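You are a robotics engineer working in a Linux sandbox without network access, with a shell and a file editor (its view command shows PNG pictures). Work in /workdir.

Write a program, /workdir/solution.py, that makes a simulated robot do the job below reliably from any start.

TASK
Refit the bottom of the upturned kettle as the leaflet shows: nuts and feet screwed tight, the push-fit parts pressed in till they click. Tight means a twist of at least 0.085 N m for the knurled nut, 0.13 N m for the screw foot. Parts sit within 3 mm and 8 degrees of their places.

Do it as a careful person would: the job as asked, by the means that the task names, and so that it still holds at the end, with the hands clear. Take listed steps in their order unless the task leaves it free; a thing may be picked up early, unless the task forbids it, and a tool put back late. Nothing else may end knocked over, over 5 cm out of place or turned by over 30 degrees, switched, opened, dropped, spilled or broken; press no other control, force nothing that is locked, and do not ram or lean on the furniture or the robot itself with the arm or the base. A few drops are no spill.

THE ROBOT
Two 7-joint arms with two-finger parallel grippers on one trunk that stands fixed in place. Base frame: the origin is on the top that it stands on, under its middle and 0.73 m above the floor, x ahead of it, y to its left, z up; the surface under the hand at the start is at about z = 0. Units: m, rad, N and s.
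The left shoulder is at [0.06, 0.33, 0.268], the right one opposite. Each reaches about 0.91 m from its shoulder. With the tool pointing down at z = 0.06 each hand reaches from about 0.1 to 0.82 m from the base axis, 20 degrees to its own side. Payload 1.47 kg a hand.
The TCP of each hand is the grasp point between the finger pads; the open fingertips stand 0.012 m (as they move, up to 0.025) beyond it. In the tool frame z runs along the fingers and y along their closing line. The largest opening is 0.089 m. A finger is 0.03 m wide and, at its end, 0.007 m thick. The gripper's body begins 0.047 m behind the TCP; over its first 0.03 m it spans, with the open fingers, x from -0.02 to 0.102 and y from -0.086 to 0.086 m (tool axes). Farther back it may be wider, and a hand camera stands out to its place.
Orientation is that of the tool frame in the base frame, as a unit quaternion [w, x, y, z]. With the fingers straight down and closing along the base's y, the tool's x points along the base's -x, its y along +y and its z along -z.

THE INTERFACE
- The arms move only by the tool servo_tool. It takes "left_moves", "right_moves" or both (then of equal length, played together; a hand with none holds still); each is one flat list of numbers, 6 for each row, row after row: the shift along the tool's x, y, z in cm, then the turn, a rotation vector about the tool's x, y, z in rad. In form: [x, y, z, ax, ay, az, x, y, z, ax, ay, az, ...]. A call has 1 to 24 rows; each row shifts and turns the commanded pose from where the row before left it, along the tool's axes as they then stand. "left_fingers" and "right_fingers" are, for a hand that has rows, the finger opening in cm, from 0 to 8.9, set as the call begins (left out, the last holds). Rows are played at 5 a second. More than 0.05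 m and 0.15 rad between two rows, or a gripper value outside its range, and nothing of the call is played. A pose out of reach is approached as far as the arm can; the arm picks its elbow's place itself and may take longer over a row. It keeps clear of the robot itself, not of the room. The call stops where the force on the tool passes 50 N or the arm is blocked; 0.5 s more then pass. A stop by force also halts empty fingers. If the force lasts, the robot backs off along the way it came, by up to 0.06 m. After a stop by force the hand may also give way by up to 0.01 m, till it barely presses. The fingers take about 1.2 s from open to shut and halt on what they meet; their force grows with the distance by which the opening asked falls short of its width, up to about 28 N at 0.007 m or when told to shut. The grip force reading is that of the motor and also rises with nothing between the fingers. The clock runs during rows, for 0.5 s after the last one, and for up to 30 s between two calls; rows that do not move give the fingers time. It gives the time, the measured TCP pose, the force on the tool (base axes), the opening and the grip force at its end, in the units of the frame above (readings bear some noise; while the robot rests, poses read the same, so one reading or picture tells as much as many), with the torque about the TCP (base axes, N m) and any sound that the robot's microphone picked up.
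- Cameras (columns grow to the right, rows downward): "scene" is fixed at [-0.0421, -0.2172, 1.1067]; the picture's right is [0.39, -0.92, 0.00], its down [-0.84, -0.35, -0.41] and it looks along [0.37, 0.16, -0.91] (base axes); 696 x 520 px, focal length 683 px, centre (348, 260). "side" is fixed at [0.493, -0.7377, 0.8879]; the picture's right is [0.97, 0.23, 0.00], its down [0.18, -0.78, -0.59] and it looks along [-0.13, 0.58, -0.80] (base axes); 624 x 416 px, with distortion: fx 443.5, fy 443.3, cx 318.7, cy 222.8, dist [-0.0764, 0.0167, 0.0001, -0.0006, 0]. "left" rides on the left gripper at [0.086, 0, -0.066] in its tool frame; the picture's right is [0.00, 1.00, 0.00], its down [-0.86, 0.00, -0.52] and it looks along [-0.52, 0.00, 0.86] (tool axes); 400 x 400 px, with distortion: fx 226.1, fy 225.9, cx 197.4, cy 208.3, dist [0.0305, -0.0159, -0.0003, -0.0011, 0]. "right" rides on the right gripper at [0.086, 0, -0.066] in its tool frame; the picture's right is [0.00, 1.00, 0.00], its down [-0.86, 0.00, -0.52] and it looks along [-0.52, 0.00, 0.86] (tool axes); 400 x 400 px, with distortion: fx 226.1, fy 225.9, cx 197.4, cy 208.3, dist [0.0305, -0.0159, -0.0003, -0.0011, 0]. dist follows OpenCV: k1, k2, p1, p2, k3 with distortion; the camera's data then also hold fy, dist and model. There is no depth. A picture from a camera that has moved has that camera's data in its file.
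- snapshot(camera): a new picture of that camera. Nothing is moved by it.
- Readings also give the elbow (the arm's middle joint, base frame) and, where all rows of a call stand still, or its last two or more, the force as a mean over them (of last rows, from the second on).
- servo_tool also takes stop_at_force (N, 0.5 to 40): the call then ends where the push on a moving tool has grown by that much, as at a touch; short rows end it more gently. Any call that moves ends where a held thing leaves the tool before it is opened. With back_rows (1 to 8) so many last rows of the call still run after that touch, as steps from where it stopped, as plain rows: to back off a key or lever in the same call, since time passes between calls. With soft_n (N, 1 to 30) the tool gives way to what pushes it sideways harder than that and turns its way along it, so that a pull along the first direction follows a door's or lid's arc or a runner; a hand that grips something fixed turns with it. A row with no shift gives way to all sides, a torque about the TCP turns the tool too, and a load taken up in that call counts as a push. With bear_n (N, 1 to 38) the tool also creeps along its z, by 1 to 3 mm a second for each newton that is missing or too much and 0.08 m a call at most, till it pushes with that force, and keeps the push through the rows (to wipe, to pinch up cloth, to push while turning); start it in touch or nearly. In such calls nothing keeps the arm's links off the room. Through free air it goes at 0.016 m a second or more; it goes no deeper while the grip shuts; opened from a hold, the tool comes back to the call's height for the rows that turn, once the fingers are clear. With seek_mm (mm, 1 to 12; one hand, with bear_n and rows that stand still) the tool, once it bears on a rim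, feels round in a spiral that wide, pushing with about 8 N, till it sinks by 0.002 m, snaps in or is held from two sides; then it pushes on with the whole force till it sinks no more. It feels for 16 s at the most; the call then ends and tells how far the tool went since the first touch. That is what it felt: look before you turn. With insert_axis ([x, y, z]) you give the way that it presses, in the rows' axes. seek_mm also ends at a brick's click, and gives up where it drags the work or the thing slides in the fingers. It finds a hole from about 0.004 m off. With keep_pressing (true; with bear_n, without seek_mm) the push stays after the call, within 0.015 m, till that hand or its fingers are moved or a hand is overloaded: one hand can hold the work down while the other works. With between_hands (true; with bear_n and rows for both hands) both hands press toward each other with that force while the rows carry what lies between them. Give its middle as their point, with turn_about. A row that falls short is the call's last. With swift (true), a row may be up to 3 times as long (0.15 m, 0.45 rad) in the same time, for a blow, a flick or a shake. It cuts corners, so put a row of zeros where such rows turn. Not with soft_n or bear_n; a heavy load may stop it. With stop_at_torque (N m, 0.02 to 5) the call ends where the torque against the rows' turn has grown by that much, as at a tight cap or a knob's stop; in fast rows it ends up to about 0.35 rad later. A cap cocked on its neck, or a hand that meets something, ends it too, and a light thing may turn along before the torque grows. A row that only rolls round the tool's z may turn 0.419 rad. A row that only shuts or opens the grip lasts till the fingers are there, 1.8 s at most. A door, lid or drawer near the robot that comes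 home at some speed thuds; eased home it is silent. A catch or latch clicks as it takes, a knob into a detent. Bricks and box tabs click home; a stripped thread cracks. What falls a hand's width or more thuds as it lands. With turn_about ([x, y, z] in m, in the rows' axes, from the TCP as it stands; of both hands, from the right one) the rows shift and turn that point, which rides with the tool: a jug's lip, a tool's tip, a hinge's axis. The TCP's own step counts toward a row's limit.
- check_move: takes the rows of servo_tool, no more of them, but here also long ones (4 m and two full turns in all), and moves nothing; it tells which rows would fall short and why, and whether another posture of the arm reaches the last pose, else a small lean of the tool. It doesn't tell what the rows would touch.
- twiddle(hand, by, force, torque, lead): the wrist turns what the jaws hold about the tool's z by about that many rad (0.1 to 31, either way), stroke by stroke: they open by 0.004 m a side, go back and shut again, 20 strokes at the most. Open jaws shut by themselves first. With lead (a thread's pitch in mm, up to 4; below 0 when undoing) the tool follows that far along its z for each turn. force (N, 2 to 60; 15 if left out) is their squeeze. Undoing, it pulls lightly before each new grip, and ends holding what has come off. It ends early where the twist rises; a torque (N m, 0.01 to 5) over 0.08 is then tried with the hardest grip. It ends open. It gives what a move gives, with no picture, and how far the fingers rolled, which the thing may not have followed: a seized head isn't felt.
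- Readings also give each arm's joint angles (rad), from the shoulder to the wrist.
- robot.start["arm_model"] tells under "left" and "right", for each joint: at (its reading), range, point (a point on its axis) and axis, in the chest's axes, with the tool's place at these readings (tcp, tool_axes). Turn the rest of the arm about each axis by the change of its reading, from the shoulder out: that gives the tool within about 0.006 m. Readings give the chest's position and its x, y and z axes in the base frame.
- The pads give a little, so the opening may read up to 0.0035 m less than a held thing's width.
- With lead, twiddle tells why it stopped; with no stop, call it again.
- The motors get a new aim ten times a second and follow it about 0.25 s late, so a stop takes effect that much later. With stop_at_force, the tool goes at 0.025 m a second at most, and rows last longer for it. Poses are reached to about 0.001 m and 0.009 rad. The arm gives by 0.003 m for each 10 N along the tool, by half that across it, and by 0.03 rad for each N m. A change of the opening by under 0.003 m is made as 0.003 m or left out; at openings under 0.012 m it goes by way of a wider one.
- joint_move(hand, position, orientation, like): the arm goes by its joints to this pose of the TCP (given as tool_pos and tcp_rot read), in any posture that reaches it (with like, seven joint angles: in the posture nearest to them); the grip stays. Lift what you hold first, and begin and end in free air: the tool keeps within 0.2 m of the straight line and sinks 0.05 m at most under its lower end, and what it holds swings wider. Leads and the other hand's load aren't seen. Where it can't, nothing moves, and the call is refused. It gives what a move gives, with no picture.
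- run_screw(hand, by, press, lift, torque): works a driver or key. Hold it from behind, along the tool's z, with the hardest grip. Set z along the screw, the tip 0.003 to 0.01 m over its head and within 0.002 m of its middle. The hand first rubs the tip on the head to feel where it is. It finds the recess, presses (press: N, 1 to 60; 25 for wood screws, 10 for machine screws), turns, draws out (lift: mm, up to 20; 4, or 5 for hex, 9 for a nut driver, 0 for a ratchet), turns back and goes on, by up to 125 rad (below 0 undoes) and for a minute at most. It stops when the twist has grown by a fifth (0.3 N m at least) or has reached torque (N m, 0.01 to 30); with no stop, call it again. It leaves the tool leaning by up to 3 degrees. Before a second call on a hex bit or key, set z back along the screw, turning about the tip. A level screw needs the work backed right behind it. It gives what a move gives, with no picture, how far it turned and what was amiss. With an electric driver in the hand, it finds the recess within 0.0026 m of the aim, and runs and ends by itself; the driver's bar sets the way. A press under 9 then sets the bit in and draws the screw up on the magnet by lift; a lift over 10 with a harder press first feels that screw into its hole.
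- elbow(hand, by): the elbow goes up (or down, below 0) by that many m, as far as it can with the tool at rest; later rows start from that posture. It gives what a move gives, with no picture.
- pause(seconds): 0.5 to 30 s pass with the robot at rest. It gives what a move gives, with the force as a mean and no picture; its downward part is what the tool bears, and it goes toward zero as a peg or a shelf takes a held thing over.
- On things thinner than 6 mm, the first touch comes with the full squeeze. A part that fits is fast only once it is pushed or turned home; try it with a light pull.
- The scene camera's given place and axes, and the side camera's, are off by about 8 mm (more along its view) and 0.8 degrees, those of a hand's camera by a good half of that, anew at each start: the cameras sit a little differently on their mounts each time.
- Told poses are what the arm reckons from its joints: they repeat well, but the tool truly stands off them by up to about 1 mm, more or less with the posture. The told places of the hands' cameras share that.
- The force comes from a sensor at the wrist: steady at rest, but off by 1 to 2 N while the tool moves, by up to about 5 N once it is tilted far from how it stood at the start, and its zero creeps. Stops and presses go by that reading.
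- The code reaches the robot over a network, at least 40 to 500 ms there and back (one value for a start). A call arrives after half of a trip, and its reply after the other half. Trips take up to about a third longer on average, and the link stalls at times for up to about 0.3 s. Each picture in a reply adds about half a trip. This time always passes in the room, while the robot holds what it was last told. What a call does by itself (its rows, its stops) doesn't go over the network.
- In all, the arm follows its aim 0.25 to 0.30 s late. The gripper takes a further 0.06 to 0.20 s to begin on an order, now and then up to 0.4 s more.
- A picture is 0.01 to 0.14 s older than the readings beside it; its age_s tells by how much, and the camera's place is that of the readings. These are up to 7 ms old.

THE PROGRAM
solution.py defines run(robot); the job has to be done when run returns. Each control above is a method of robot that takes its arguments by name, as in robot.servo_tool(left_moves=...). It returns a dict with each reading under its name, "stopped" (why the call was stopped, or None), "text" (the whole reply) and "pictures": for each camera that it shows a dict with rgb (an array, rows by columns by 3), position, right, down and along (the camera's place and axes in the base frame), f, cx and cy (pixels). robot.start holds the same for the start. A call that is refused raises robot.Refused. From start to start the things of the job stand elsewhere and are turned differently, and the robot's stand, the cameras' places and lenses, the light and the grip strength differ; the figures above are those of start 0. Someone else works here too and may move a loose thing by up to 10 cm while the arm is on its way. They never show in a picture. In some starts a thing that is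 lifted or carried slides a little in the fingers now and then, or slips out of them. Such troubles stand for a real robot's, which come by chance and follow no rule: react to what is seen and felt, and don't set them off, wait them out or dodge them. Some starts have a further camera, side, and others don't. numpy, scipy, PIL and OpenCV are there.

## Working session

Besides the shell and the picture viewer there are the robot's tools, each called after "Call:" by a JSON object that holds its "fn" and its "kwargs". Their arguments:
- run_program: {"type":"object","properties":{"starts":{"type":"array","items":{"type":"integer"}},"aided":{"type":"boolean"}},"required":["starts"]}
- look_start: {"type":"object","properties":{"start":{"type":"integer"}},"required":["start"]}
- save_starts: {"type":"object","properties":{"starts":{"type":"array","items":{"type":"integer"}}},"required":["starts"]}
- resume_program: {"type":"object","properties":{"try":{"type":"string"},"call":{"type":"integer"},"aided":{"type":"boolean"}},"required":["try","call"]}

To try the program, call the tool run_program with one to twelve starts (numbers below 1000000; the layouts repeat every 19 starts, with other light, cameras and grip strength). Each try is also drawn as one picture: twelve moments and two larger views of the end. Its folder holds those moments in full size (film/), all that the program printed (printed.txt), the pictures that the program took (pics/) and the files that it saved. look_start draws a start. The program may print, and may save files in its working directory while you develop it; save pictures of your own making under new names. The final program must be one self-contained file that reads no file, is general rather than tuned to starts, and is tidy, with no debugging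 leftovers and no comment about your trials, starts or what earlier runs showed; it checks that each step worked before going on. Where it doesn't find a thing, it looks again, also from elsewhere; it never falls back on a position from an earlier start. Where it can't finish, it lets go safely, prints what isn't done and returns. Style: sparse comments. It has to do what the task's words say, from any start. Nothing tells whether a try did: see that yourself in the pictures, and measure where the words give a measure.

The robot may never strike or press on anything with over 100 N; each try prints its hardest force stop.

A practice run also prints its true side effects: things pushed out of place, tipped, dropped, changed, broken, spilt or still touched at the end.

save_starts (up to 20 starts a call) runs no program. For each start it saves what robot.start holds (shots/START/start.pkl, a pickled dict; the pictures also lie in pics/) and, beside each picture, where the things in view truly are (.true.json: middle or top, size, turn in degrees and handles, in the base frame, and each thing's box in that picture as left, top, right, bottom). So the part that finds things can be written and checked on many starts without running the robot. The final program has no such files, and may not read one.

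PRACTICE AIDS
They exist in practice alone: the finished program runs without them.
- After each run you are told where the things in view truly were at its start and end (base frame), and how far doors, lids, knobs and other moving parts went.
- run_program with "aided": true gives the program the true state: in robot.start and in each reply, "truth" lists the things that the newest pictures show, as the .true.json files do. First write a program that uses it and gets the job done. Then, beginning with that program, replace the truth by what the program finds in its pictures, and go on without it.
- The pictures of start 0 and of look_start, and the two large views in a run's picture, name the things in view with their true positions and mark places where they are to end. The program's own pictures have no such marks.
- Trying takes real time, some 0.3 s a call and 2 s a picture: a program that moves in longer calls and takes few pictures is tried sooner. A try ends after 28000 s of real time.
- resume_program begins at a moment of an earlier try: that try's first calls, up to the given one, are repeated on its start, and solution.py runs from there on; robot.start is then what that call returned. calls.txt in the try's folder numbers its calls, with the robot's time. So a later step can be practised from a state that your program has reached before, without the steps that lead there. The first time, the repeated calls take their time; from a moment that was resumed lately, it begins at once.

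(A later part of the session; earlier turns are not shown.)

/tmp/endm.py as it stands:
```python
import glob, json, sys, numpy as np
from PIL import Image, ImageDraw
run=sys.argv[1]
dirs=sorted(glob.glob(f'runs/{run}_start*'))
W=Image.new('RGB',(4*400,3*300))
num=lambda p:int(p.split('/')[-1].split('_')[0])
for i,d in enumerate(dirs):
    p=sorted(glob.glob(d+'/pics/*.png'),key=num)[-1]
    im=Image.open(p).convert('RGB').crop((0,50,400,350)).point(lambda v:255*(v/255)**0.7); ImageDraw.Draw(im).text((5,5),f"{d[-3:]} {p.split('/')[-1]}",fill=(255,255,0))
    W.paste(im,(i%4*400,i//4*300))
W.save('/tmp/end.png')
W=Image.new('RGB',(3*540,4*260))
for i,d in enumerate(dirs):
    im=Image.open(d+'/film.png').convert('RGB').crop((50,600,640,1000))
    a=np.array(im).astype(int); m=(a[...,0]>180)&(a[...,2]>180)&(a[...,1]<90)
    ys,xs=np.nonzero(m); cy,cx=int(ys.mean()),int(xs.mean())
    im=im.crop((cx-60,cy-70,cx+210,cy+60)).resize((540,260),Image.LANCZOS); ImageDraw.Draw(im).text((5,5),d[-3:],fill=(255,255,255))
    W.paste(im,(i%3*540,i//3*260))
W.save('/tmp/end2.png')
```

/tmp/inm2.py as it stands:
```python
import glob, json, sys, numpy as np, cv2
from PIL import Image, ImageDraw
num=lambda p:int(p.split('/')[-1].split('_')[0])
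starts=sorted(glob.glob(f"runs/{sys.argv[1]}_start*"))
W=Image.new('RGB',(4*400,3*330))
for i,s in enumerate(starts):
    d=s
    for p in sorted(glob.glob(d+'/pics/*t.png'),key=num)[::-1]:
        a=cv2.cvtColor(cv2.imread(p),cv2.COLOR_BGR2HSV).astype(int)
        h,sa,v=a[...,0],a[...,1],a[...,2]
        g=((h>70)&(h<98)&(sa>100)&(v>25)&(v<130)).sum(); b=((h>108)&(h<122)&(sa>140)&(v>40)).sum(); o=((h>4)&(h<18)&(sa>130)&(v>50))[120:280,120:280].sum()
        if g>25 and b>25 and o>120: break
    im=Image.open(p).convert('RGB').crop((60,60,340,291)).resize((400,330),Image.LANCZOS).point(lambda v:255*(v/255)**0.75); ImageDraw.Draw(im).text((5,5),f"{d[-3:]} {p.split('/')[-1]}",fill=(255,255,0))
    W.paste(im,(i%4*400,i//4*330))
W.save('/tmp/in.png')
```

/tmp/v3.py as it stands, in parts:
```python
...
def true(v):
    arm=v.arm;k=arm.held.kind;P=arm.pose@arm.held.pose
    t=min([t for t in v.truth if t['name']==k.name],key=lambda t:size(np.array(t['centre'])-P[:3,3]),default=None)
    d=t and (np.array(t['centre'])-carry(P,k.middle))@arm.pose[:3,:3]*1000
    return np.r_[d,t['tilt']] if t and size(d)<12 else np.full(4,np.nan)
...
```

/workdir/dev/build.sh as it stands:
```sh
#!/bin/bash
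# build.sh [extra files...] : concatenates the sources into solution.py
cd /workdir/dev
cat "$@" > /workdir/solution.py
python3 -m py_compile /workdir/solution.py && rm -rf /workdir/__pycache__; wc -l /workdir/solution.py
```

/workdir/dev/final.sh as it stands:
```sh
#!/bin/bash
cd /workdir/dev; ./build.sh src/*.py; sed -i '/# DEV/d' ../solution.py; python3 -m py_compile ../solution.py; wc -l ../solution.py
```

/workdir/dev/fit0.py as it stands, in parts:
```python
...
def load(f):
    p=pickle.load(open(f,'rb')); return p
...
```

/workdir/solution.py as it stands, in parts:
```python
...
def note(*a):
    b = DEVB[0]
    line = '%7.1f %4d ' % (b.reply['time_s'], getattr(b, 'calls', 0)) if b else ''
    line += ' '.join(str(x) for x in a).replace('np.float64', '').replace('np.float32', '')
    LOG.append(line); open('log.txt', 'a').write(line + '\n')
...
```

```bash
cd /workdir && dev/final.sh && rm -rf __pycache__ && grep -n "note(\|DEV\|truth\|open(\|pickle\|keep(\|called(\|watch(\|report(" solution.py; cp solution.py dev/final_v5.py; cp -r dev/src dev/src_v5; python3 -m pyflakes solution.py 2>/dev/null; diff dev/final_v4.py solution.py | grep -c "^[<>]"; sed -n 1,16p solution.py; grep -n "#" solution.py | grep -v "# ------" | cut -c1-170
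```

```text
2648 /workdir/solution.py
2603 ../solution.py
106
"""Refits the bottom of the upturned kettle in the order of the leaflet.

Poses are 4x4 matrices in metres; shapes are written in millimetres.
"""
import copy
import itertools

import cv2
import numpy as np
from scipy import ndimage, optimize, spatial
from scipy.sparse import csgraph
from scipy.spatial.transform import Rotation

MM = 0.001
DEG = np.pi / 180
UP = np.array([0.0, 0.0, 1.0])
139:# Balls round the links with the arm straight up: link, ahead, outward, up, radius.
488:# The kettle's frame lies in the middle of its plate, x towards the handle.
1044:# Each paint against the table's colour: hue and its spread (degrees), strength and its spread (logarithmic).
1839:                        if thing.kind is COVER:  # one that leans is drawn away from its prop
2172:            if reach and step.finish == "click":  # it may be in its socket, hanging low in the fingers
```

Call:
{"fn": "run_program", "kwargs": {"starts": [229,230,231,232,233,234,235,236,237,238,239,240], "aided": false}}

```text
start 229: the program ran to its end; ended at 2013 s after 1423 calls; force stops 0; side effects: none; picture: runs/089_start229/film.png
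truly, at the start (base frame, m): thermal cut-out middle [0.329, 0.056, 0.007], turned -116.0 degrees; kettle control middle [0.235, -0.04, 0.015], turned 13.0 degrees; ceramic spacer middle [0.345, -0.171, 0.007], turned 134.0 degrees; ceramic spacer middle [0.584, 0.151, 0.007], turned 122.0 degrees; steam pipe middle [0.45, 0.311, 0.013], turned 107.0 degrees; coupler seal middle [0.447, -0.314, 0.006], turned 5.0 degrees; bottom cover middle [0.587, -0.366, 0.022], turned 95.0 degrees; knurled nut middle [0.225, 0.189, 0.006], turned 165.0 degrees; knurled nut middle [0.573, 0.031, 0.006], turned -173.0 degrees; red link middle [0.498, 0.327, 0.006], turned 116.0 degrees; blue link middle [0.514, 0.128, 0.006], turned -5.0 degrees; pilot light middle [0.488, 0.217, 0.006], turned -3.0 degrees; switch arm middle [0.198, -0.188, 0.005], turned 157.0 degrees; switch paddle middle [0.275, 0.187, 0.006], turned 45.0 degrees; screw foot middle [0.287, -0.154, 0.007], turned 42.0 degrees; screw foot middle [0.39, -0.247, 0.007], turned 59.0 degrees
truly, at the end (base frame, m): thermal cut-out middle [0.456, -0.068, 0.161], turned -128.0 degrees; kettle control middle [0.455, -0.068, 0.182], turned 89.0 degrees; ceramic spacer middle [0.49, -0.069, 0.161], turned 128.0 degrees; ceramic spacer middle [0.42, -0.068, 0.161], turned 111.0 degrees; steam pipe middle [0.434, -0.099, 0.167], turned 63.0 degrees; coupler seal middle [0.456, -0.068, 0.177], turned 6.0 degrees; bottom cover middle [0.455, -0.068, 0.177], turned -90.0 degrees; knurled nut middle [0.491, -0.069, 0.177], turned 155.0 degrees; knurled nut middle [0.421, -0.069, 0.177], turned 167.0 degrees; red link middle [0.441, -0.039, 0.166], turned 91.0 degrees; blue link middle [0.471, -0.039, 0.166], turned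 -90.0 degrees; pilot light middle [0.477, -0.1, 0.166], turned -41.0 degrees; switch arm middle [0.455, -0.133, 0.167], turned -91.0 degrees; switch paddle middle [0.455, -0.159, 0.179], turned 180.0 degrees; screw foot middle [0.403, -0.099, 0.197], turned 69.0 degrees; screw foot middle [0.508, -0.099, 0.197], turned 92.0 degrees
Tightened to (N m): knurled nut 0.15, knurled nut 0.17, screw foot 0.23, screw foot 0.32, screw foot 0.24
All parts are fitted.

start 230: the program ran to its end; ended at 1827 s after 1263 calls; force stops 0; side effects: none; picture: runs/089_start230/film.png
truly, at the start (base frame, m): thermal cut-out middle [0.217, 0.266, 0.007], turned 150.0 degrees; kettle control middle [0.479, 0.293, 0.015], turned 39.0 degrees; ceramic spacer middle [0.405, 0.133, 0.007], turned 15.0 degrees; ceramic spacer middle [0.271, 0.006, 0.007], turned 71.0 degrees; steam pipe middle [0.471, 0.116, 0.013], turned 29.0 degrees; coupler seal middle [0.253, -0.189, 0.006], turned -175.0 degrees; bottom cover middle [0.393, -0.265, 0.022], turned -86.0 degrees; knurled nut middle [0.522, 0.128, 0.006], turned 44.0 degrees; knurled nut middle [0.38, 0.236, 0.006], turned 44.0 degrees; red link middle [0.355, 0.386, 0.006], turned 26.0 degrees; blue link middle [0.275, 0.068, 0.006], turned 147.0 degrees; pilot light middle [0.071, 0.033, 0.006], turned 21.0 degrees; switch arm middle [0.243, -0.054, 0.005], turned -145.0 degrees; switch paddle middle [0.175, 0.015, 0.006], turned -14.0 degrees; screw foot middle [0.608, 0.022, 0.007], turned 53.0 degrees; screw foot middle [0.539, -0.046, 0.007], turned -172.0 degrees
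truly, at the end (base frame, m): thermal cut-out middle [0.406, -0.02, 0.161], turned 119.0 degrees; kettle control middle [0.405, -0.021, 0.182], turned -91.0 degrees; steam pipe middle [0.385, -0.05, 0.167], turned 15.0 degrees; coupler seal middle [0.406, -0.021, 0.177], turned -79.0 degrees; bottom cover middle [0.406, -0.02, 0.177], turned -91.0 degrees; red link middle [0.392, 0.01, 0.166], turned -91.0 degrees; blue link middle [0.421, 0.009, 0.166], turned 89.0 degrees; pilot light middle [0.426, -0.051, 0.166], turned -92.0 degrees; switch arm middle [0.405, -0.084, 0.167], turned -90.0 degrees; switch paddle middle [0.405, -0.11, 0.179], turned -2.0 degrees; screw foot middle [0.458, -0.052, 0.197], turned 47.0 degrees; screw foot middle [0.353, -0.05, 0.197], turned -13.0 degrees; screw foot middle [0.407, 0.041, 0.197], turned -106.0 degrees; vent cap middle [0.378, -0.053, 0.193], turned -81.0 degrees
Tightened to (N m): knurled nut 0.16, knurled nut 0.17, screw foot 0.24, screw foot 0.24, screw foot 0.21
All parts are fitted.

start 231: the program ran to its end; ended at 2582 s after 1416 calls; force stops 0; side effects: none; picture: runs/089_start231/film.png
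truly, at the start (base frame, m): thermal cut-out middle [0.522, 0.213, 0.007], turned 71.0 degrees; kettle control middle [0.549, 0.282, 0.015], turned 79.0 degrees; ceramic spacer middle [0.448, 0.106, 0.007], turned -97.0 degrees; ceramic spacer middle [0.553, 0.076, 0.007], turned 43.0 degrees; steam pipe middle [0.534, 0.373, 0.013], turned 126.0 degrees; coupler seal middle [0.389, -0.241, 0.006], turned -116.0 degrees; bottom cover middle [0.437, -0.38, 0.022], turned 88.0 degrees; knurled nut middle [0.265, -0.01, 0.006], turned 35.0 degrees; knurled nut middle [0.401, 0.051, 0.006], turned 171.0 degrees; red link middle [0.462, 0.272, 0.006], turned 45.0 degrees; blue link middle [0.382, -0.234, 0.017], turned 155.0 degrees; pilot light middle [0.291, 0.096, 0.006], turned -36.0 degrees; switch arm middle [0.233, 0.13, 0.005], turned 68.0 degrees; switch paddle middle [0.663, -0.119, 0.006], turned 146.0 degrees; screw foot middle [0.584, -0.033, 0.007], turned 75.0 degrees; screw foot middle [0.278, -0.179, 0.007], turned -154.0 degrees
truly, at the end (base frame, m): kettle control middle [0.455, -0.068, 0.182], turned 90.0 degrees; steam pipe middle [0.433, -0.1, 0.167], turned 52.0 degrees; coupler seal middle [0.455, -0.068, 0.177], turned -30.0 degrees; bottom cover middle [0.455, -0.068, 0.177], turned -90.0 degrees; knurled nut middle [0.489, -0.069, 0.177], turned 26.0 degrees; knurled nut middle [0.419, -0.069, 0.177], turned 130.0 degrees; red link middle [0.439, -0.039, 0.166], turned 90.0 degrees; blue link middle [0.469, -0.039, 0.166], turned -90.0 degrees; pilot light middle [0.475, -0.1, 0.166], turned -90.0 degrees; switch arm middle [0.454, -0.133, 0.167], turned -90.0 degrees; switch paddle middle [0.454, -0.159, 0.179], turned 180.0 degrees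; screw foot middle [0.402, -0.099, 0.197], turned 67.0 degrees; screw foot middle [0.454, -0.008, 0.197], turned -141.0 degrees; screw foot middle [0.507, -0.099, 0.197], turned -117.0 degrees; vent cap middle [0.427, -0.101, 0.193], turned -54.0 degrees
Setback: the fingers did not close on the ceramic spacer
Tightened to (N m): knurled nut 0.18, knurled nut 0.17, screw foot 0.21, screw foot 0.30, screw foot 0.25
All parts are fitted.

start 232: the program ran to its end; ended at 1961 s after 1328 calls; force stops 0; side effects: none; picture: runs/089_start232/film.png
truly, at the start (base frame, m): thermal cut-out middle [0.446, 0.204, 0.007], turned -171.0 degrees; kettle control middle [0.419, 0.126, 0.015], turned -50.0 degrees; ceramic spacer middle [0.524, -0.021, 0.007], turned 177.0 degrees; ceramic spacer middle [0.535, 0.104, 0.007], turned 134.0 degrees; steam pipe middle [0.207, 0.123, 0.013], turned -18.0 degrees; coupler seal middle [0.396, -0.196, 0.006], turned -23.0 degrees; bottom cover middle [0.635, -0.245, 0.022], turned 6.0 degrees; knurled nut middle [0.272, 0.028, 0.006], turned -108.0 degrees; knurled nut middle [0.237, 0.02, 0.006], turned -137.0 degrees; red link middle [0.501, 0.334, 0.006], turned 60.0 degrees; blue link middle [0.253, 0.093, 0.006], turned -121.0 degrees; pilot light middle [0.285, 0.322, 0.006], turned 161.0 degrees; switch arm middle [0.52, -0.209, 0.005], turned 93.0 degrees; switch paddle middle [0.185, 0.009, 0.006], turned -2.0 degrees; screw foot middle [0.29, -0.184, 0.007], turned 2.0 degrees; screw foot middle [0.244, -0.092, 0.007], turned -69.0 degrees
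truly, at the end (base frame, m): thermal cut-out middle [0.406, -0.019, 0.161], turned 171.0 degrees; kettle control middle [0.406, -0.019, 0.182], turned -91.0 degrees; coupler seal middle [0.407, -0.018, 0.177], turned -57.0 degrees; bottom cover middle [0.406, -0.019, 0.177], turned -91.0 degrees; red link middle [0.391, 0.011, 0.166], turned -91.0 degrees; blue link middle [0.421, 0.011, 0.166], turned -91.0 degrees; switch arm middle [0.405, -0.083, 0.167], turned -92.0 degrees; switch paddle middle [0.404, -0.109, 0.179], turned -2.0 degrees; screw foot middle [0.407, 0.042, 0.197], turned 11.0 degrees; screw foot middle [0.458, -0.051, 0.197], turned -44.0 degrees; screw foot middle [0.352, -0.049, 0.197], turned 69.0 degrees; vent cap middle [0.378, -0.052, 0.193], turned 79.0 degrees
Tightened to (N m): knurled nut 0.20, knurled nut 0.19, screw foot 0.26, screw foot 0.23, screw foot 0.27
All parts are fitted.

start 233: the program ran to its end; ended at 1857 s after 1291 calls; force stops 0; side effects: none; picture: runs/089_start233/film.png
truly, at the start (base frame, m): thermal cut-out middle [0.459, 0.178, 0.007], turned -116.0 degrees; kettle control middle [0.368, 0.099, 0.015], turned -90.0 degrees; ceramic spacer middle [0.307, 0.039, 0.007], turned 91.0 degrees; ceramic spacer middle [0.459, 0.248, 0.007], turned 99.0 degrees; steam pipe middle [0.512, 0.105, 0.013], turned 66.0 degrees; coupler seal middle [0.296, -0.028, 0.006], turned 176.0 degrees; bottom cover middle [0.573, -0.351, 0.022], turned 151.0 degrees; knurled nut middle [0.573, 0.042, 0.006], turned -142.0 degrees; knurled nut middle [0.557, 0.229, 0.006], turned -116.0 degrees; red link middle [0.542, 0.153, 0.006], turned 151.0 degrees; blue link middle [0.273, 0.268,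 0.006], turned -29.0 degrees; pilot light middle [0.392, 0.212, 0.006], turned 40.0 degrees; switch arm middle [0.394, 0.342, 0.005], turned -14.0 degrees; switch paddle middle [0.263, -0.112, 0.006], turned 126.0 degrees; screw foot middle [0.261, 0.077, 0.007], turned 70.0 degrees; screw foot middle [0.409, -0.234, 0.007], turned 2.0 degrees
truly, at the end (base frame, m): thermal cut-out middle [0.455, -0.019, 0.161], turned -137.0 degrees; kettle control middle [0.456, -0.019, 0.182], turned -91.0 degrees; coupler seal middle [0.456, -0.018, 0.177], turned 131.0 degrees; bottom cover middle [0.456, -0.018, 0.177], turned -90.0 degrees; knurled nut middle [0.42, -0.018, 0.177], turned 158.0 degrees; knurled nut middle [0.49, -0.019, 0.177], turned 167.0 degrees; red link middle [0.44, 0.012, 0.166], turned 90.0 degrees; blue link middle [0.47, 0.011, 0.166], turned -91.0 degrees; pilot light middle [0.476, -0.05, 0.166], turned -32.0 degrees; switch arm middle [0.454, -0.082, 0.167], turned -91.0 degrees; switch paddle middle [0.454, -0.108, 0.179], turned 178.0 degrees; screw foot middle [0.456, 0.043, 0.197], turned 52.0 degrees; screw foot middle [0.402, -0.048, 0.197], turned 20.0 degrees; screw foot middle [0.508, -0.049, 0.197], turned 35.0 degrees; vent cap middle [0.427, -0.051, 0.193], turned 147.0 degrees
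Setback: the fingers did not close on the thermal cut-out
Tightened to (N m): knurled nut 0.16, knurled nut 0.17, screw foot 0.25, screw foot 0.33, screw foot 0.22
All parts are fitted.

start 234: the program ran to its end; ended at 2126 s after 1254 calls; force stops 0; side effects: none; picture: runs/089_start234/film.png
truly, at the start (base frame, m): thermal cut-out middle [0.192, 0.22, 0.007], turned -143.0 degrees; kettle control middle [0.528, 0.249, 0.015], turned 102.0 degrees; ceramic spacer middle [0.272, -0.109, 0.007], turned 6.0 degrees; ceramic spacer middle [0.51, 0.11, 0.007], turned 155.0 degrees; steam pipe middle [0.448, 0.221, 0.013], turned 33.0 degrees; coupler seal middle [0.347, -0.137, 0.006], turned 173.0 degrees; bottom cover middle [0.472, -0.375, 0.022], turned -154.0 degrees; knurled nut middle [0.472, 0.134, 0.006], turned -18.0 degrees; knurled nut middle [0.283, 0.174, 0.006], turned 18.0 degrees; red link middle [0.503, 0.348, 0.006], turned -15.0 degrees; blue link middle [0.321, -0.047, 0.006], turned -103.0 degrees; pilot light middle [0.213, 0.058, 0.006], turned 21.0 degrees; switch arm middle [0.576, 0.15, 0.005], turned -82.0 degrees; switch paddle middle [0.22, -0.197, 0.006], turned -80.0 degrees; screw foot middle [0.261, -0.265, 0.007], turned 20.0 degrees; screw foot middle [0.296, -0.165, 0.007], turned 150.0 degrees
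truly, at the end (base frame, m): thermal cut-out middle [0.455, -0.07, 0.161], turned 172.0 degrees; kettle control middle [0.455, -0.07, 0.182], turned 90.0 degrees; steam pipe middle [0.434, -0.101, 0.167], turned 20.0 degrees; coupler seal middle [0.455, -0.07, 0.177], turned 15.0 degrees; bottom cover middle [0.455, -0.07, 0.177], turned -90.0 degrees; knurled nut middle [0.42, -0.07, 0.177], turned -23.0 degrees; knurled nut middle [0.49, -0.07, 0.177], turned -24.0 degrees; blue link middle [0.47, -0.04, 0.166], turned -90.0 degrees; pilot light middle [0.477, -0.101, 0.166], turned -138.0 degrees; switch arm middle [0.455, -0.134, 0.167], turned -90.0 degrees; switch paddle middle [0.455, -0.16, 0.179], turned 179.0 degrees; screw foot middle [0.455, -0.009, 0.197], turned 43.0 degrees; screw foot middle [0.508, -0.101, 0.197], turned 164.0 degrees; screw foot middle [0.402, -0.101, 0.197], turned -25.0 degrees; vent cap middle [0.427, -0.103, 0.193], turned -60.0 degrees
Tightened to (N m): knurled nut 0.20, knurled nut 0.15, screw foot 0.25, screw foot 0.22, screw foot 0.31
All parts are fitted.

start 235: the program ran to its end; ended at 2506 s after 1444 calls; force stops 0; side effects: none; picture: runs/089_start235/film.png
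truly, at the start (base frame, m): thermal cut-out middle [0.218, -0.105, 0.007], turned -83.0 degrees; kettle control middle [0.442, 0.149, 0.015], turned -2.0 degrees; ceramic spacer middle [0.264, -0.045, 0.007], turned -54.0 degrees; ceramic spacer middle [0.528, -0.053, 0.007], turned 164.0 degrees; steam pipe middle [0.446, 0.005, 0.013], turned -120.0 degrees; coupler seal middle [0.551, -0.232, 0.006], turned -76.0 degrees; bottom cover middle [0.473, -0.342, 0.022], turned 91.0 degrees; knurled nut middle [0.195, 0.218, 0.006], turned 67.0 degrees; knurled nut middle [0.096, -0.033, 0.006], turned 19.0 degrees; red link middle [0.368, -0.002, 0.006], turned 165.0 degrees; blue link middle [0.285, -0.274, 0.006], turned -175.0 degrees; pilot light middle [0.328, 0.155, 0.01], turned 17.0 degrees; switch arm middle [0.145, -0.187, 0.005], turned 100.0 degrees; switch paddle middle [0.541, -0.001, 0.006], turned 107.0 degrees; screw foot middle [0.232, -0.295, 0.007], turned -68.0 degrees; screw foot middle [0.226, -0.002, 0.007], turned 40.0 degrees
truly, at the end (base frame, m): thermal cut-out middle [0.406, -0.118, 0.161], turned -42.0 degrees; kettle control middle [0.406, -0.119, 0.182], turned -90.0 degrees; ceramic spacer middle [0.371, -0.118, 0.161], turned 55.0 degrees; steam pipe middle [0.384, -0.15, 0.167], turned 132.0 degrees; coupler seal middle [0.406, -0.118, 0.177], turned -140.0 degrees; bottom cover middle [0.407, -0.119, 0.177], turned -90.0 degrees; knurled nut middle [0.371, -0.119, 0.177], turned 13.0 degrees; knurled nut middle [0.441, -0.119, 0.177], turned 30.0 degrees; red link middle [0.391, -0.089, 0.166], turned -90.0 degrees; blue link middle [0.421, -0.089, 0.166], turned -90.0 degrees; pilot light middle [0.427, -0.15, 0.166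], turned -27.0 degrees; switch arm middle [0.406, -0.183, 0.167], turned -90.0 degrees; switch paddle middle [0.406, -0.209, 0.179], turned -179.0 degrees; screw foot middle [0.459, -0.149, 0.197], turned -91.0 degrees; screw foot middle [0.353, -0.149, 0.197], turned 49.0 degrees; screw foot middle [0.406, -0.058, 0.197], turned -179.0 degrees
Setback: the fingers did not close on the thermal cut-out
Setback: stopped (right hand): the held thing left the tool; the commanded pose is now the measured one
Setback: the pilot light slipped out
Setback: stopped (right hand): the held thing left the tool; the commanded pose is now the measured one
Setback: the bottom cover slipped out
Tightened to (N m): knurled nut 0.16, knurled nut 0.16, screw foot 0.25, screw foot 0.30, screw foot 0.26
All parts are fitted.

start 236: the program ran to its end; ended at 2037 s after 1430 calls; force stops 0; side effects: none; picture: runs/089_start236/film.png
truly, at the start (base frame, m): thermal cut-out middle [0.518, -0.183, 0.007], turned 144.0 degrees; kettle control middle [0.319, 0.27, 0.015], turned 55.0 degrees; ceramic spacer middle [0.373, -0.191, 0.007], turned 94.0 degrees; ceramic spacer middle [0.444, 0.04, 0.007], turned 47.0 degrees; steam pipe middle [0.407, 0.391, 0.013], turned -137.0 degrees; coupler seal middle [0.056, 0.06, 0.006], turned 138.0 degrees; bottom cover middle [0.293, -0.339, 0.022], turned -34.0 degrees; knurled nut middle [0.459, -0.07, 0.006], turned -93.0 degrees; knurled nut middle [0.506, 0.038, 0.006], turned -86.0 degrees; red link middle [0.496, -0.123, 0.006], turned 31.0 degrees; blue link middle [0.147, -0.046, 0.006], turned -71.0 degrees; pilot light middle [0.618, 0.126, 0.006], turned -45.0 degrees; switch arm middle [0.296,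 0.167, 0.005], turned 81.0 degrees; switch paddle middle [0.505, 0.228, 0.006], turned 117.0 degrees; screw foot middle [0.17, -0.081, 0.007], turned -163.0 degrees; screw foot middle [0.047, -0.146, 0.007], turned -54.0 degrees
truly, at the end (base frame, m): thermal cut-out middle [0.343, -0.017, 0.161], turned 160.0 degrees; kettle control middle [0.343, -0.017, 0.182], turned 45.0 degrees; ceramic spacer middle [0.319, 0.008, 0.161], turned 80.0 degrees; steam pipe middle [0.307, -0.024, 0.167], turned 161.0 degrees; coupler seal middle [0.343, -0.016, 0.177], turned -37.0 degrees; bottom cover middle [0.343, -0.017, 0.177], turned -135.0 degrees; red link middle [0.354, 0.015, 0.166], turned -135.0 degrees; blue link middle [0.375, -0.006, 0.166], turned 45.0 degrees; pilot light middle [0.337, -0.054, 0.166], turned -116.0 degrees; switch arm middle [0.298, -0.062, 0.167], turned -136.0 degrees; switch paddle middle [0.28, -0.08, 0.179], turned 43.0 degrees; screw foot middle [0.387, 0.026, 0.197], turned 178.0 degrees; screw foot middle [0.36, -0.076, 0.197], turned -136.0 degrees; screw foot middle [0.285, -0.001, 0.197], turned -108.0 degrees; vent cap middle [0.3, -0.021, 0.193], turned 112.0 degrees
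Tightened to (N m): knurled nut 0.21, knurled nut 0.18, screw foot 0.25, screw foot 0.24, screw foot 0.30
All parts are fitted.

start 237: the program ran to its end; ended at 1973 s after 1361 calls; force stops 0; side effects: none; picture: runs/089_start237/film.png
truly, at the start (base frame, m): thermal cut-out middle [0.424, 0.182, 0.007], turned -10.0 degrees; kettle control middle [0.595, 0.003, 0.015], turned -96.0 degrees; ceramic spacer middle [0.47, 0.37, 0.007], turned 179.0 degrees; ceramic spacer middle [0.231, -0.066, 0.007], turned -81.0 degrees; steam pipe middle [0.281, 0.018, 0.013], turned 121.0 degrees; coupler seal middle [0.366, -0.195, 0.006], turned 9.0 degrees; bottom cover middle [0.491, -0.341, 0.022], turned 77.0 degrees; knurled nut middle [0.351, 0.38, 0.006], turned -56.0 degrees; knurled nut middle [0.495, 0.294, 0.006], turned -111.0 degrees; red link middle [0.423, 0.319, 0.006], turned 124.0 degrees; blue link middle [0.302, 0.344, 0.006], turned -34.0 degrees; pilot light middle [0.108, 0.2, 0.006], turned -90.0 degrees; switch arm middle [0.234, 0.125, 0.005], turned -87.0 degrees; switch paddle middle [0.172, -0.103, 0.006], turned -52.0 degrees; screw foot middle [0.551, -0.072, 0.007], turned 65.0 degrees; screw foot middle [0.151, -0.235, 0.007], turned 26.0 degrees
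truly, at the end (base frame, m): kettle control middle [0.404, -0.019, 0.182], turned -90.0 degrees; ceramic spacer middle [0.37, -0.019, 0.161], turned -175.0 degrees; ceramic spacer middle [0.439, -0.019, 0.161], turned -109.0 degrees; steam pipe middle [0.384, -0.049, 0.167], turned 105.0 degrees; coupler seal middle [0.404, -0.019, 0.177], turned -7.0 degrees; bottom cover middle [0.404, -0.018, 0.177], turned -90.0 degrees; knurled nut middle [0.44, -0.019, 0.177], turned -77.0 degrees; knurled nut middle [0.37, -0.018, 0.177], turned -136.0 degrees; red link middle [0.39, 0.011, 0.166], turned 91.0 degrees; blue link middle [0.42, 0.011, 0.166], turned -90.0 degrees; pilot light middle [0.425, -0.05, 0.166], turned -54.0 degrees; switch arm middle [0.404, -0.083, 0.167], turned -91.0 degrees; switch paddle middle [0.404, -0.109, 0.179], turned 0.0 degrees; screw foot middle [0.457, -0.05, 0.197], turned 45.0 degrees; screw foot middle [0.352, -0.049, 0.197], turned -24.0 degrees; screw foot middle [0.405, 0.042, 0.197], turned 20.0 degrees
Setback: stopped (left hand): the held thing left the tool; the commanded pose is now the measured one
Setback: the switch paddle slipped out
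Tightened to (N m): knurled nut 0.14, knurled nut 0.16, screw foot 0.25, screw foot 0.22, screw foot 0.21
All parts are fitted.

start 238: the program ran to its end; ended at 1949 s after 1271 calls; force stops 0; side effects: none; picture: runs/089_start238/film.png
truly, at the start (base frame, m): thermal cut-out middle [0.407, 0.191, 0.007], turned 53.0 degrees; kettle control middle [0.458, 0.259, 0.015], turned 9.0 degrees; ceramic spacer middle [0.435, 0.353, 0.007], turned -60.0 degrees; ceramic spacer middle [0.383, 0.296, 0.007], turned 120.0 degrees; steam pipe middle [0.27, 0.197, 0.013], turned -86.0 degrees; coupler seal middle [0.612, -0.025, 0.006], turned -147.0 degrees; bottom cover middle [0.413, -0.368, 0.022], turned -109.0 degrees; knurled nut middle [0.545, 0.319, 0.006], turned 152.0 degrees; knurled nut middle [0.517, 0.257, 0.006], turned 81.0 degrees; red link middle [0.502, 0.152, 0.006], turned 67.0 degrees; blue link middle [0.4, 0.401, 0.006], turned 2.0 degrees; pilot light middle [0.451, 0.141, 0.006], turned 140.0 degrees; switch arm middle [0.216, -0.027, 0.005], turned -12.0 degrees; switch paddle middle [0.171, 0.085, 0.006], turned 45.0 degrees; screw foot middle [0.415, -0.183, 0.007], turned 147.0 degrees; screw foot middle [0.64, 0.027, 0.007], turned -134.0 degrees
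truly, at the end (base frame, m): thermal cut-out middle [0.455, 0.031, 0.161], turned 37.0 degrees; kettle control middle [0.455, 0.031, 0.182], turned -91.0 degrees; coupler seal middle [0.455, 0.031, 0.177], turned -93.0 degrees; bottom cover middle [0.456, 0.032, 0.177], turned -90.0 degrees; red link middle [0.44, 0.062, 0.166], turned 91.0 degrees; pilot light middle [0.476, 0.0, 0.166], turned -2.0 degrees; switch arm middle [0.455, -0.033, 0.167], turned -90.0 degrees; switch paddle middle [0.455, -0.059, 0.179], turned -1.0 degrees; screw foot middle [0.508, 0.0, 0.197], turned 159.0 degrees; screw foot middle [0.456, 0.092, 0.197], turned -169.0 degrees; screw foot middle [0.402, 0.002, 0.197], turned 71.0 degrees; vent cap middle [0.428, -0.001, 0.193], turned -124.0 degrees
Tightened to (N m): knurled nut 0.16, knurled nut 0.19, screw foot 0.29, screw foot 0.24, screw foot 0.26
All parts are fitted.

start 239: the program ran to its end; ended at 2136 s after 1268 calls; force stops 0; side effects: none; picture: runs/089_start239/film.png
truly, at the start (base frame, m): thermal cut-out middle [0.492, 0.116, 0.007], turned -2.0 degrees; kettle control middle [0.539, 0.137, 0.015], turned -179.0 degrees; ceramic spacer middle [0.483, 0.315, 0.007], turned -151.0 degrees; ceramic spacer middle [0.27, -0.055, 0.007], turned 13.0 degrees; steam pipe middle [0.498, 0.055, 0.013], turned 0.0 degrees; coupler seal middle [0.304, -0.19, 0.006], turned 63.0 degrees; bottom cover middle [0.629, -0.313, 0.022], turned -117.0 degrees; knurled nut middle [0.326, 0.155, 0.006], turned 31.0 degrees; knurled nut middle [0.503, 0.257, 0.006], turned -43.0 degrees; red link middle [0.597, -0.049, 0.006], turned -156.0 degrees; blue link middle [0.312, 0.031, 0.006], turned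 -128.0 degrees; pilot light middle [0.393, 0.378, 0.006], turned 129.0 degrees; switch arm middle [0.415, -0.242, 0.005], turned 15.0 degrees; switch paddle middle [0.237, 0.029, 0.006], turned 86.0 degrees; screw foot middle [0.26, -0.101, 0.007], turned 85.0 degrees; screw foot middle [0.329, -0.367, 0.007], turned 62.0 degrees
truly, at the end (base frame, m): kettle control middle [0.455, -0.07, 0.182], turned 89.0 degrees; ceramic spacer middle [0.49, -0.071, 0.161], turned 17.0 degrees; coupler seal middle [0.455, -0.071, 0.177], turned -16.0 degrees; bottom cover middle [0.455, -0.07, 0.177], turned -91.0 degrees; knurled nut middle [0.49, -0.07, 0.177], turned 60.0 degrees; knurled nut middle [0.42, -0.069, 0.177], turned -75.0 degrees; red link middle [0.441, -0.04, 0.166], turned -91.0 degrees; blue link middle [0.471, -0.04, 0.166], turned -91.0 degrees; switch arm middle [0.455, -0.134, 0.167], turned -91.0 degrees; switch paddle middle [0.454, -0.16, 0.179], turned -1.0 degrees; screw foot middle [0.508, -0.101, 0.197], turned 64.0 degrees; screw foot middle [0.402, -0.1, 0.197], turned 133.0 degrees; screw foot middle [0.456, -0.009, 0.197], turned 92.0 degrees; vent cap middle [0.427, -0.103, 0.193], turned -87.0 degrees
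Tightened to (N m): knurled nut 0.17, knurled nut 0.14, screw foot 0.23, screw foot 0.22, screw foot 0.22
All parts are fitted.

start 240: the program ran to its end; ended at 2133 s after 1338 calls; force stops 0; side effects: none; picture: runs/089_start240/film.png
truly, at the start (base frame, m): thermal cut-out middle [0.315, -0.139, 0.007], turned -117.0 degrees; kettle control middle [0.508, 0.16, 0.015], turned 108.0 degrees; ceramic spacer middle [0.334, -0.197, 0.007], turned -112.0 degrees; ceramic spacer middle [0.655, -0.045, 0.007], turned -161.0 degrees; steam pipe middle [0.527, 0.226, 0.013], turned 148.0 degrees; coupler seal middle [0.506, -0.307, 0.006], turned -95.0 degrees; bottom cover middle [0.631, -0.155, 0.022], turned -92.0 degrees; knurled nut middle [0.474, 0.041, 0.006], turned -73.0 degrees; knurled nut middle [0.211, -0.055, 0.006], turned -60.0 degrees; red link middle [0.172, -0.184, 0.006], turned -133.0 degrees; blue link middle [0.273, 0.054, 0.006], turned -58.0 degrees; pilot light middle [0.384, 0.053, 0.006], turned -69.0 degrees; switch arm middle [0.435, 0.275, 0.005], turned -57.0 degrees; switch paddle middle [0.296, -0.233, 0.006], turned 171.0 degrees; screw foot middle [0.252, -0.316, 0.007], turned 10.0 degrees; screw foot middle [0.285, -0.03, 0.007], turned -112.0 degrees
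truly, at the end (base frame, m): thermal cut-out middle [0.455, -0.068, 0.161], turned -118.0 degrees; kettle control middle [0.456, -0.068, 0.182], turned 90.0 degrees; bottom cover middle [0.456, -0.068, 0.177], turned -90.0 degrees; knurled nut middle [0.49, -0.068, 0.177], turned -110.0 degrees; red link middle [0.44, -0.038, 0.166], turned -89.0 degrees; blue link middle [0.47, -0.038, 0.166], turned -90.0 degrees; pilot light middle [0.476, -0.099, 0.166], turned 41.0 degrees; switch arm middle [0.455, -0.132, 0.167], turned -91.0 degrees; switch paddle middle [0.455, -0.158, 0.179], turned 90.0 degrees; screw foot middle [0.402, -0.099, 0.197], turned 159.0 degrees; screw foot middle [0.508, -0.099, 0.197], turned -103.0 degrees; screw foot middle [0.455, -0.007, 0.197], turned 178.0 degrees; vent cap middle [0.428, -0.101, 0.193], turned 161.0 degrees
Setback: stopped (right hand): the held thing left the tool; the commanded pose is now the measured one
Setback: the switch arm slipped out
Setback: the switch arm slipped out
Tightened to (N m): knurled nut 0.19, knurled nut 0.18, screw foot 0.22, screw foot 0.23, screw foot 0.22
All parts are fitted.
```

```bash
cd /workdir; grep -n "PADDLE" dev/src/*.py | cut -c1-260; python3 - <<'E'
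import json,glob
for f in sorted(glob.glob('/workdir/shots/[0-3]/pics/*scene*.true.json')):
    d=json.load(open(f))
    d=d if isinstance(d,list) else d.get('things',d)
    for t in d:
        if 'paddle' in json.dumps(t): print(t)
E
python3 /tmp/endm.py 089; python3 /tmp/inm2.py 089
```

```text
dev/src/d_parts.py:84:PADDLE = Kind("switch paddle", "red", [disc(20, 0, 8), slab(19.6, 19.6, 8, 11.7, r=1.5), slab(7, 7, -1, 7, cut=1)],
dev/src/d_parts.py:90:STUBBY = {SPACER, CUT_OUT, NUT, FOOT, PADDLE, VENT}
dev/src/d_parts.py:92:KINDS = [SPACER, CUT_OUT, BLUE_LINK, RED_LINK, PIPE, PILOT, CONTROL, NUT, SEAL, SWITCH_ARM, FOOT, PADDLE, VENT, HOLDER]
dev/src/d_parts.py:120:    Step(PADDLE, (90, 0, 18.3), 3, 6.7, 1.3, "click"),
dev/src/g_spot.py:232:    if kind not in (FOOT, PADDLE) or sight @ pose[:3, 2] > -0.3 * size(sight):
dev/src/h_scene.py:6:ALIKE = {VENT: SPACER, FOOT: SPACER, PADDLE: RED_LINK}
{'name': 'switch paddle', 'centre': [0.14, 0.134, 0.006], 'size': [0.02, 0.02, 0.012], 'yaw': 155.0, 'tilt': 0, 'foot_top_z': [0.0, 0.012], 'box': [191, 348, 207, 364]}
{'name': 'switch paddle', 'centre': [0.275, 0.187, 0.006], 'size': [0.02, 0.02, 0.012], 'yaw': 45.0, 'tilt': 0, 'foot_top_z': [0.0, 0.012], 'box': [262, 294, 272, 304]}
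{'name': 'switch paddle', 'centre': [0.175, 0.015, 0.006], 'size': [0.02, 0.02, 0.012], 'yaw': -14.0, 'tilt': 0, 'foot_top_z': [0.0, 0.012], 'box': [353, 301, 363, 311]}
{'name': 'switch paddle', 'centre': [0.663, -0.119, 0.006], 'size': [0.02, 0.02, 0.012], 'yaw': 146.0, 'tilt': 0, 'foot_top_z': [0.0, 0.012], 'box': [423, 284, 437, 295]}
```

View /tmp/end.png

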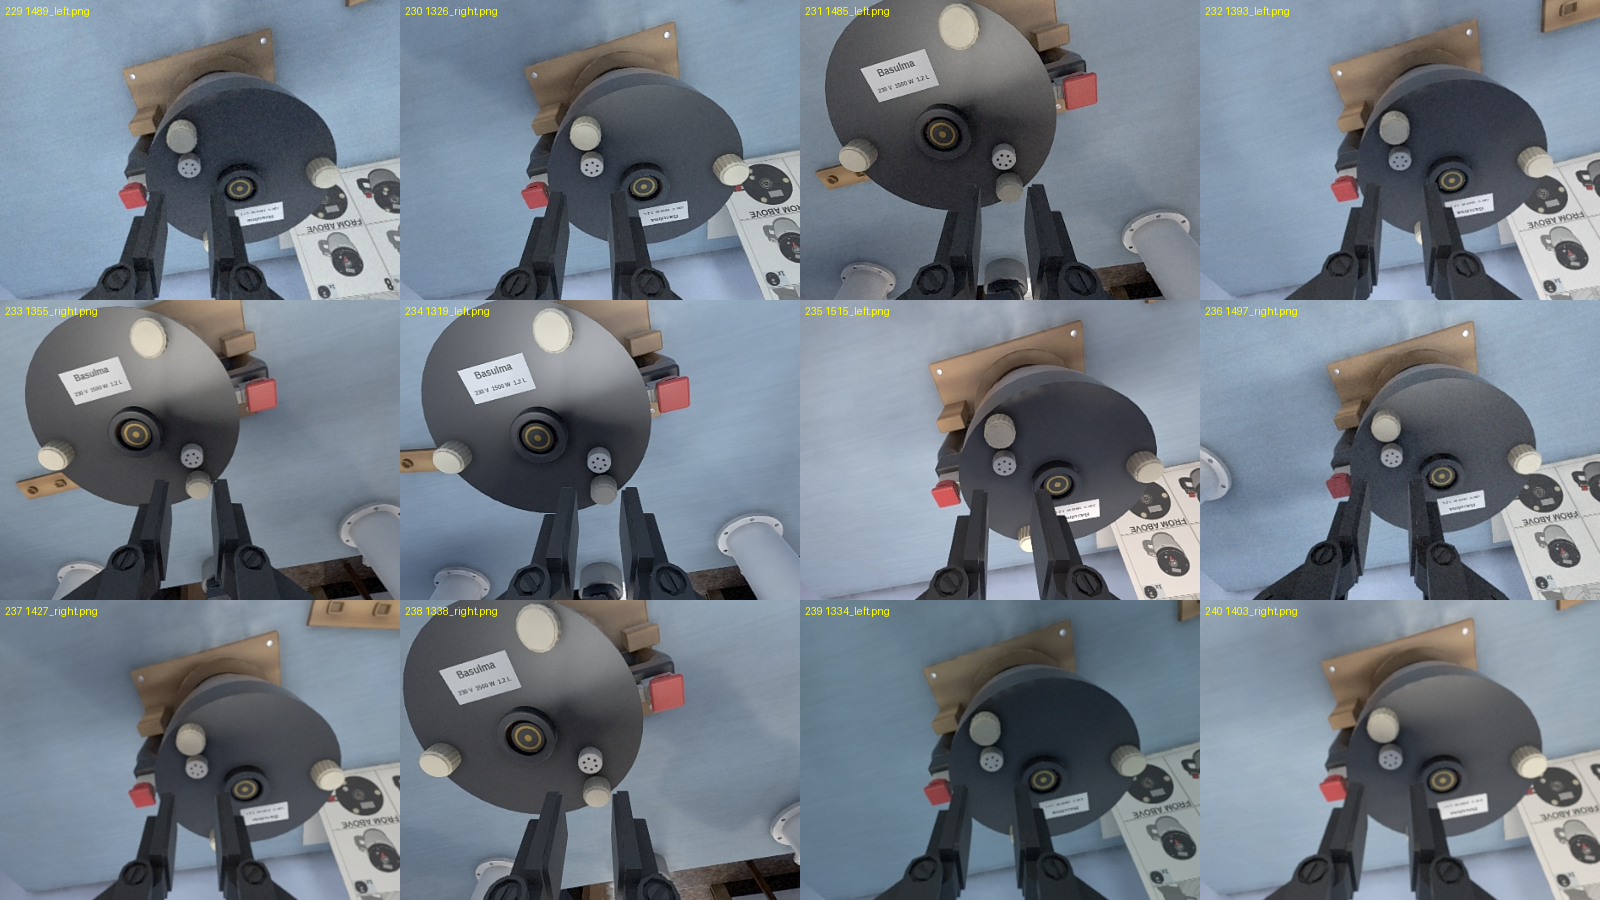

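View /tmp/in.png

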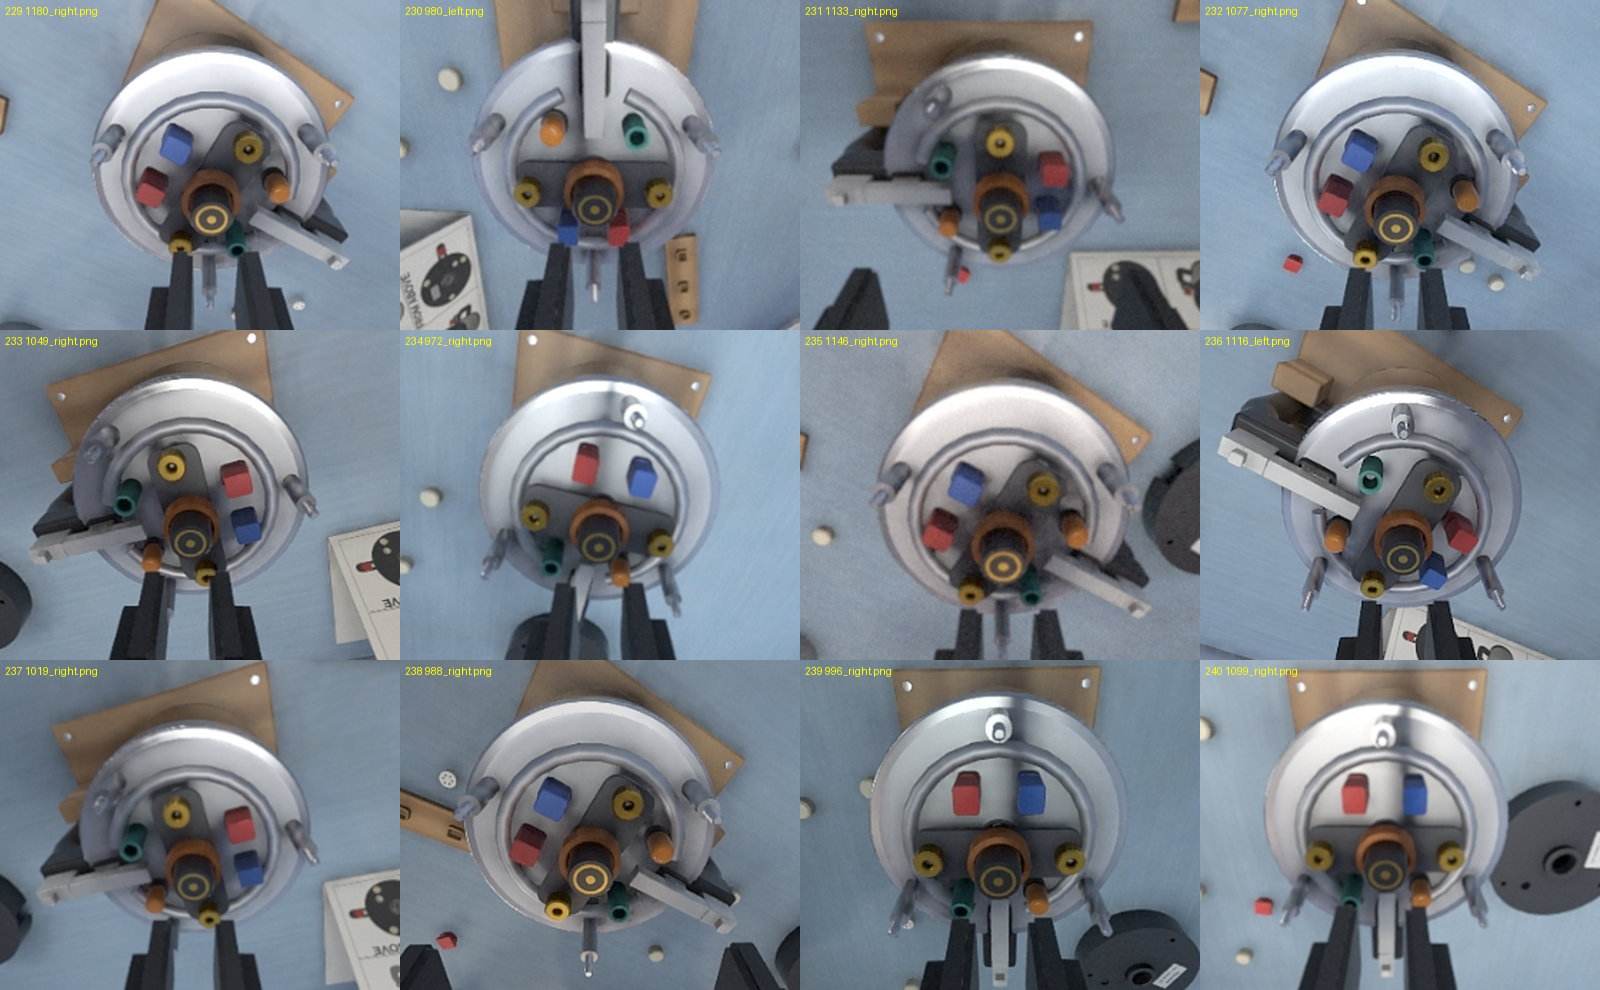

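```bash
cd /workdir && sed -n 84,86p dev/src/d_parts.py; python3 - <<'E'
import pickle,glob,numpy as np,collections
c=collections.Counter();ex=[]
for d in sorted(glob.glob('/workdir/runs/0[4-6]*_start*')):
    fs=sorted(glob.glob(d+'/v*.pkl'))
    if len(fs)<100: continue
    try: p=pickle.load(open(fs[-1],'rb'))
    except Exception: continue
    t={x['name']:x for x in (p['truth'] or [])}
    if 'switch paddle' in t and 'bottom cover' in t and t['switch paddle']['centre'][2]>0.17:
        r=round((t['switch paddle']['yaw']-t['bottom cover']['yaw'])/90)%4;c[r]+=1
        if r%2==0: ex.append(d[-12:])
print(c,ex[:10])
E
```

```text
PADDLE = Kind("switch paddle", "red", [disc(20, 0, 8), slab(19.6, 19.6, 8, 11.7, r=1.5), slab(7, 7, -1, 7, cut=1)],
              [(UPRIGHT, 90), (ON_FACE, 360), (FLIPPED, 90)], [(slab(20, 20, 0, 11.7), "xy")])
VENT = Kind("vent cap", "white", [disc(9, 0, 5), disc(16, 5, 13.5)], ANY_WAY, [(disc(16, 5, 13.5), "r")])
Counter({3: 26, 1: 24, 2: 10, 0: 10}) ['/040_start83', '/040_start84', '041_start100', '055_start118', '055_start120', '055_start121', '058_start129', '058_start133', '061_start145', '061_start151']
```

```bash
cd /workdir && cmp solution.py dev/final_v5.py && echo "solution.py is the validated build" && rm -rf __pycache__ && grep -c "note(\|DEV\|truth\|open(\|pickle" solution.py
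```

```text
solution.py is the validated build
0
```

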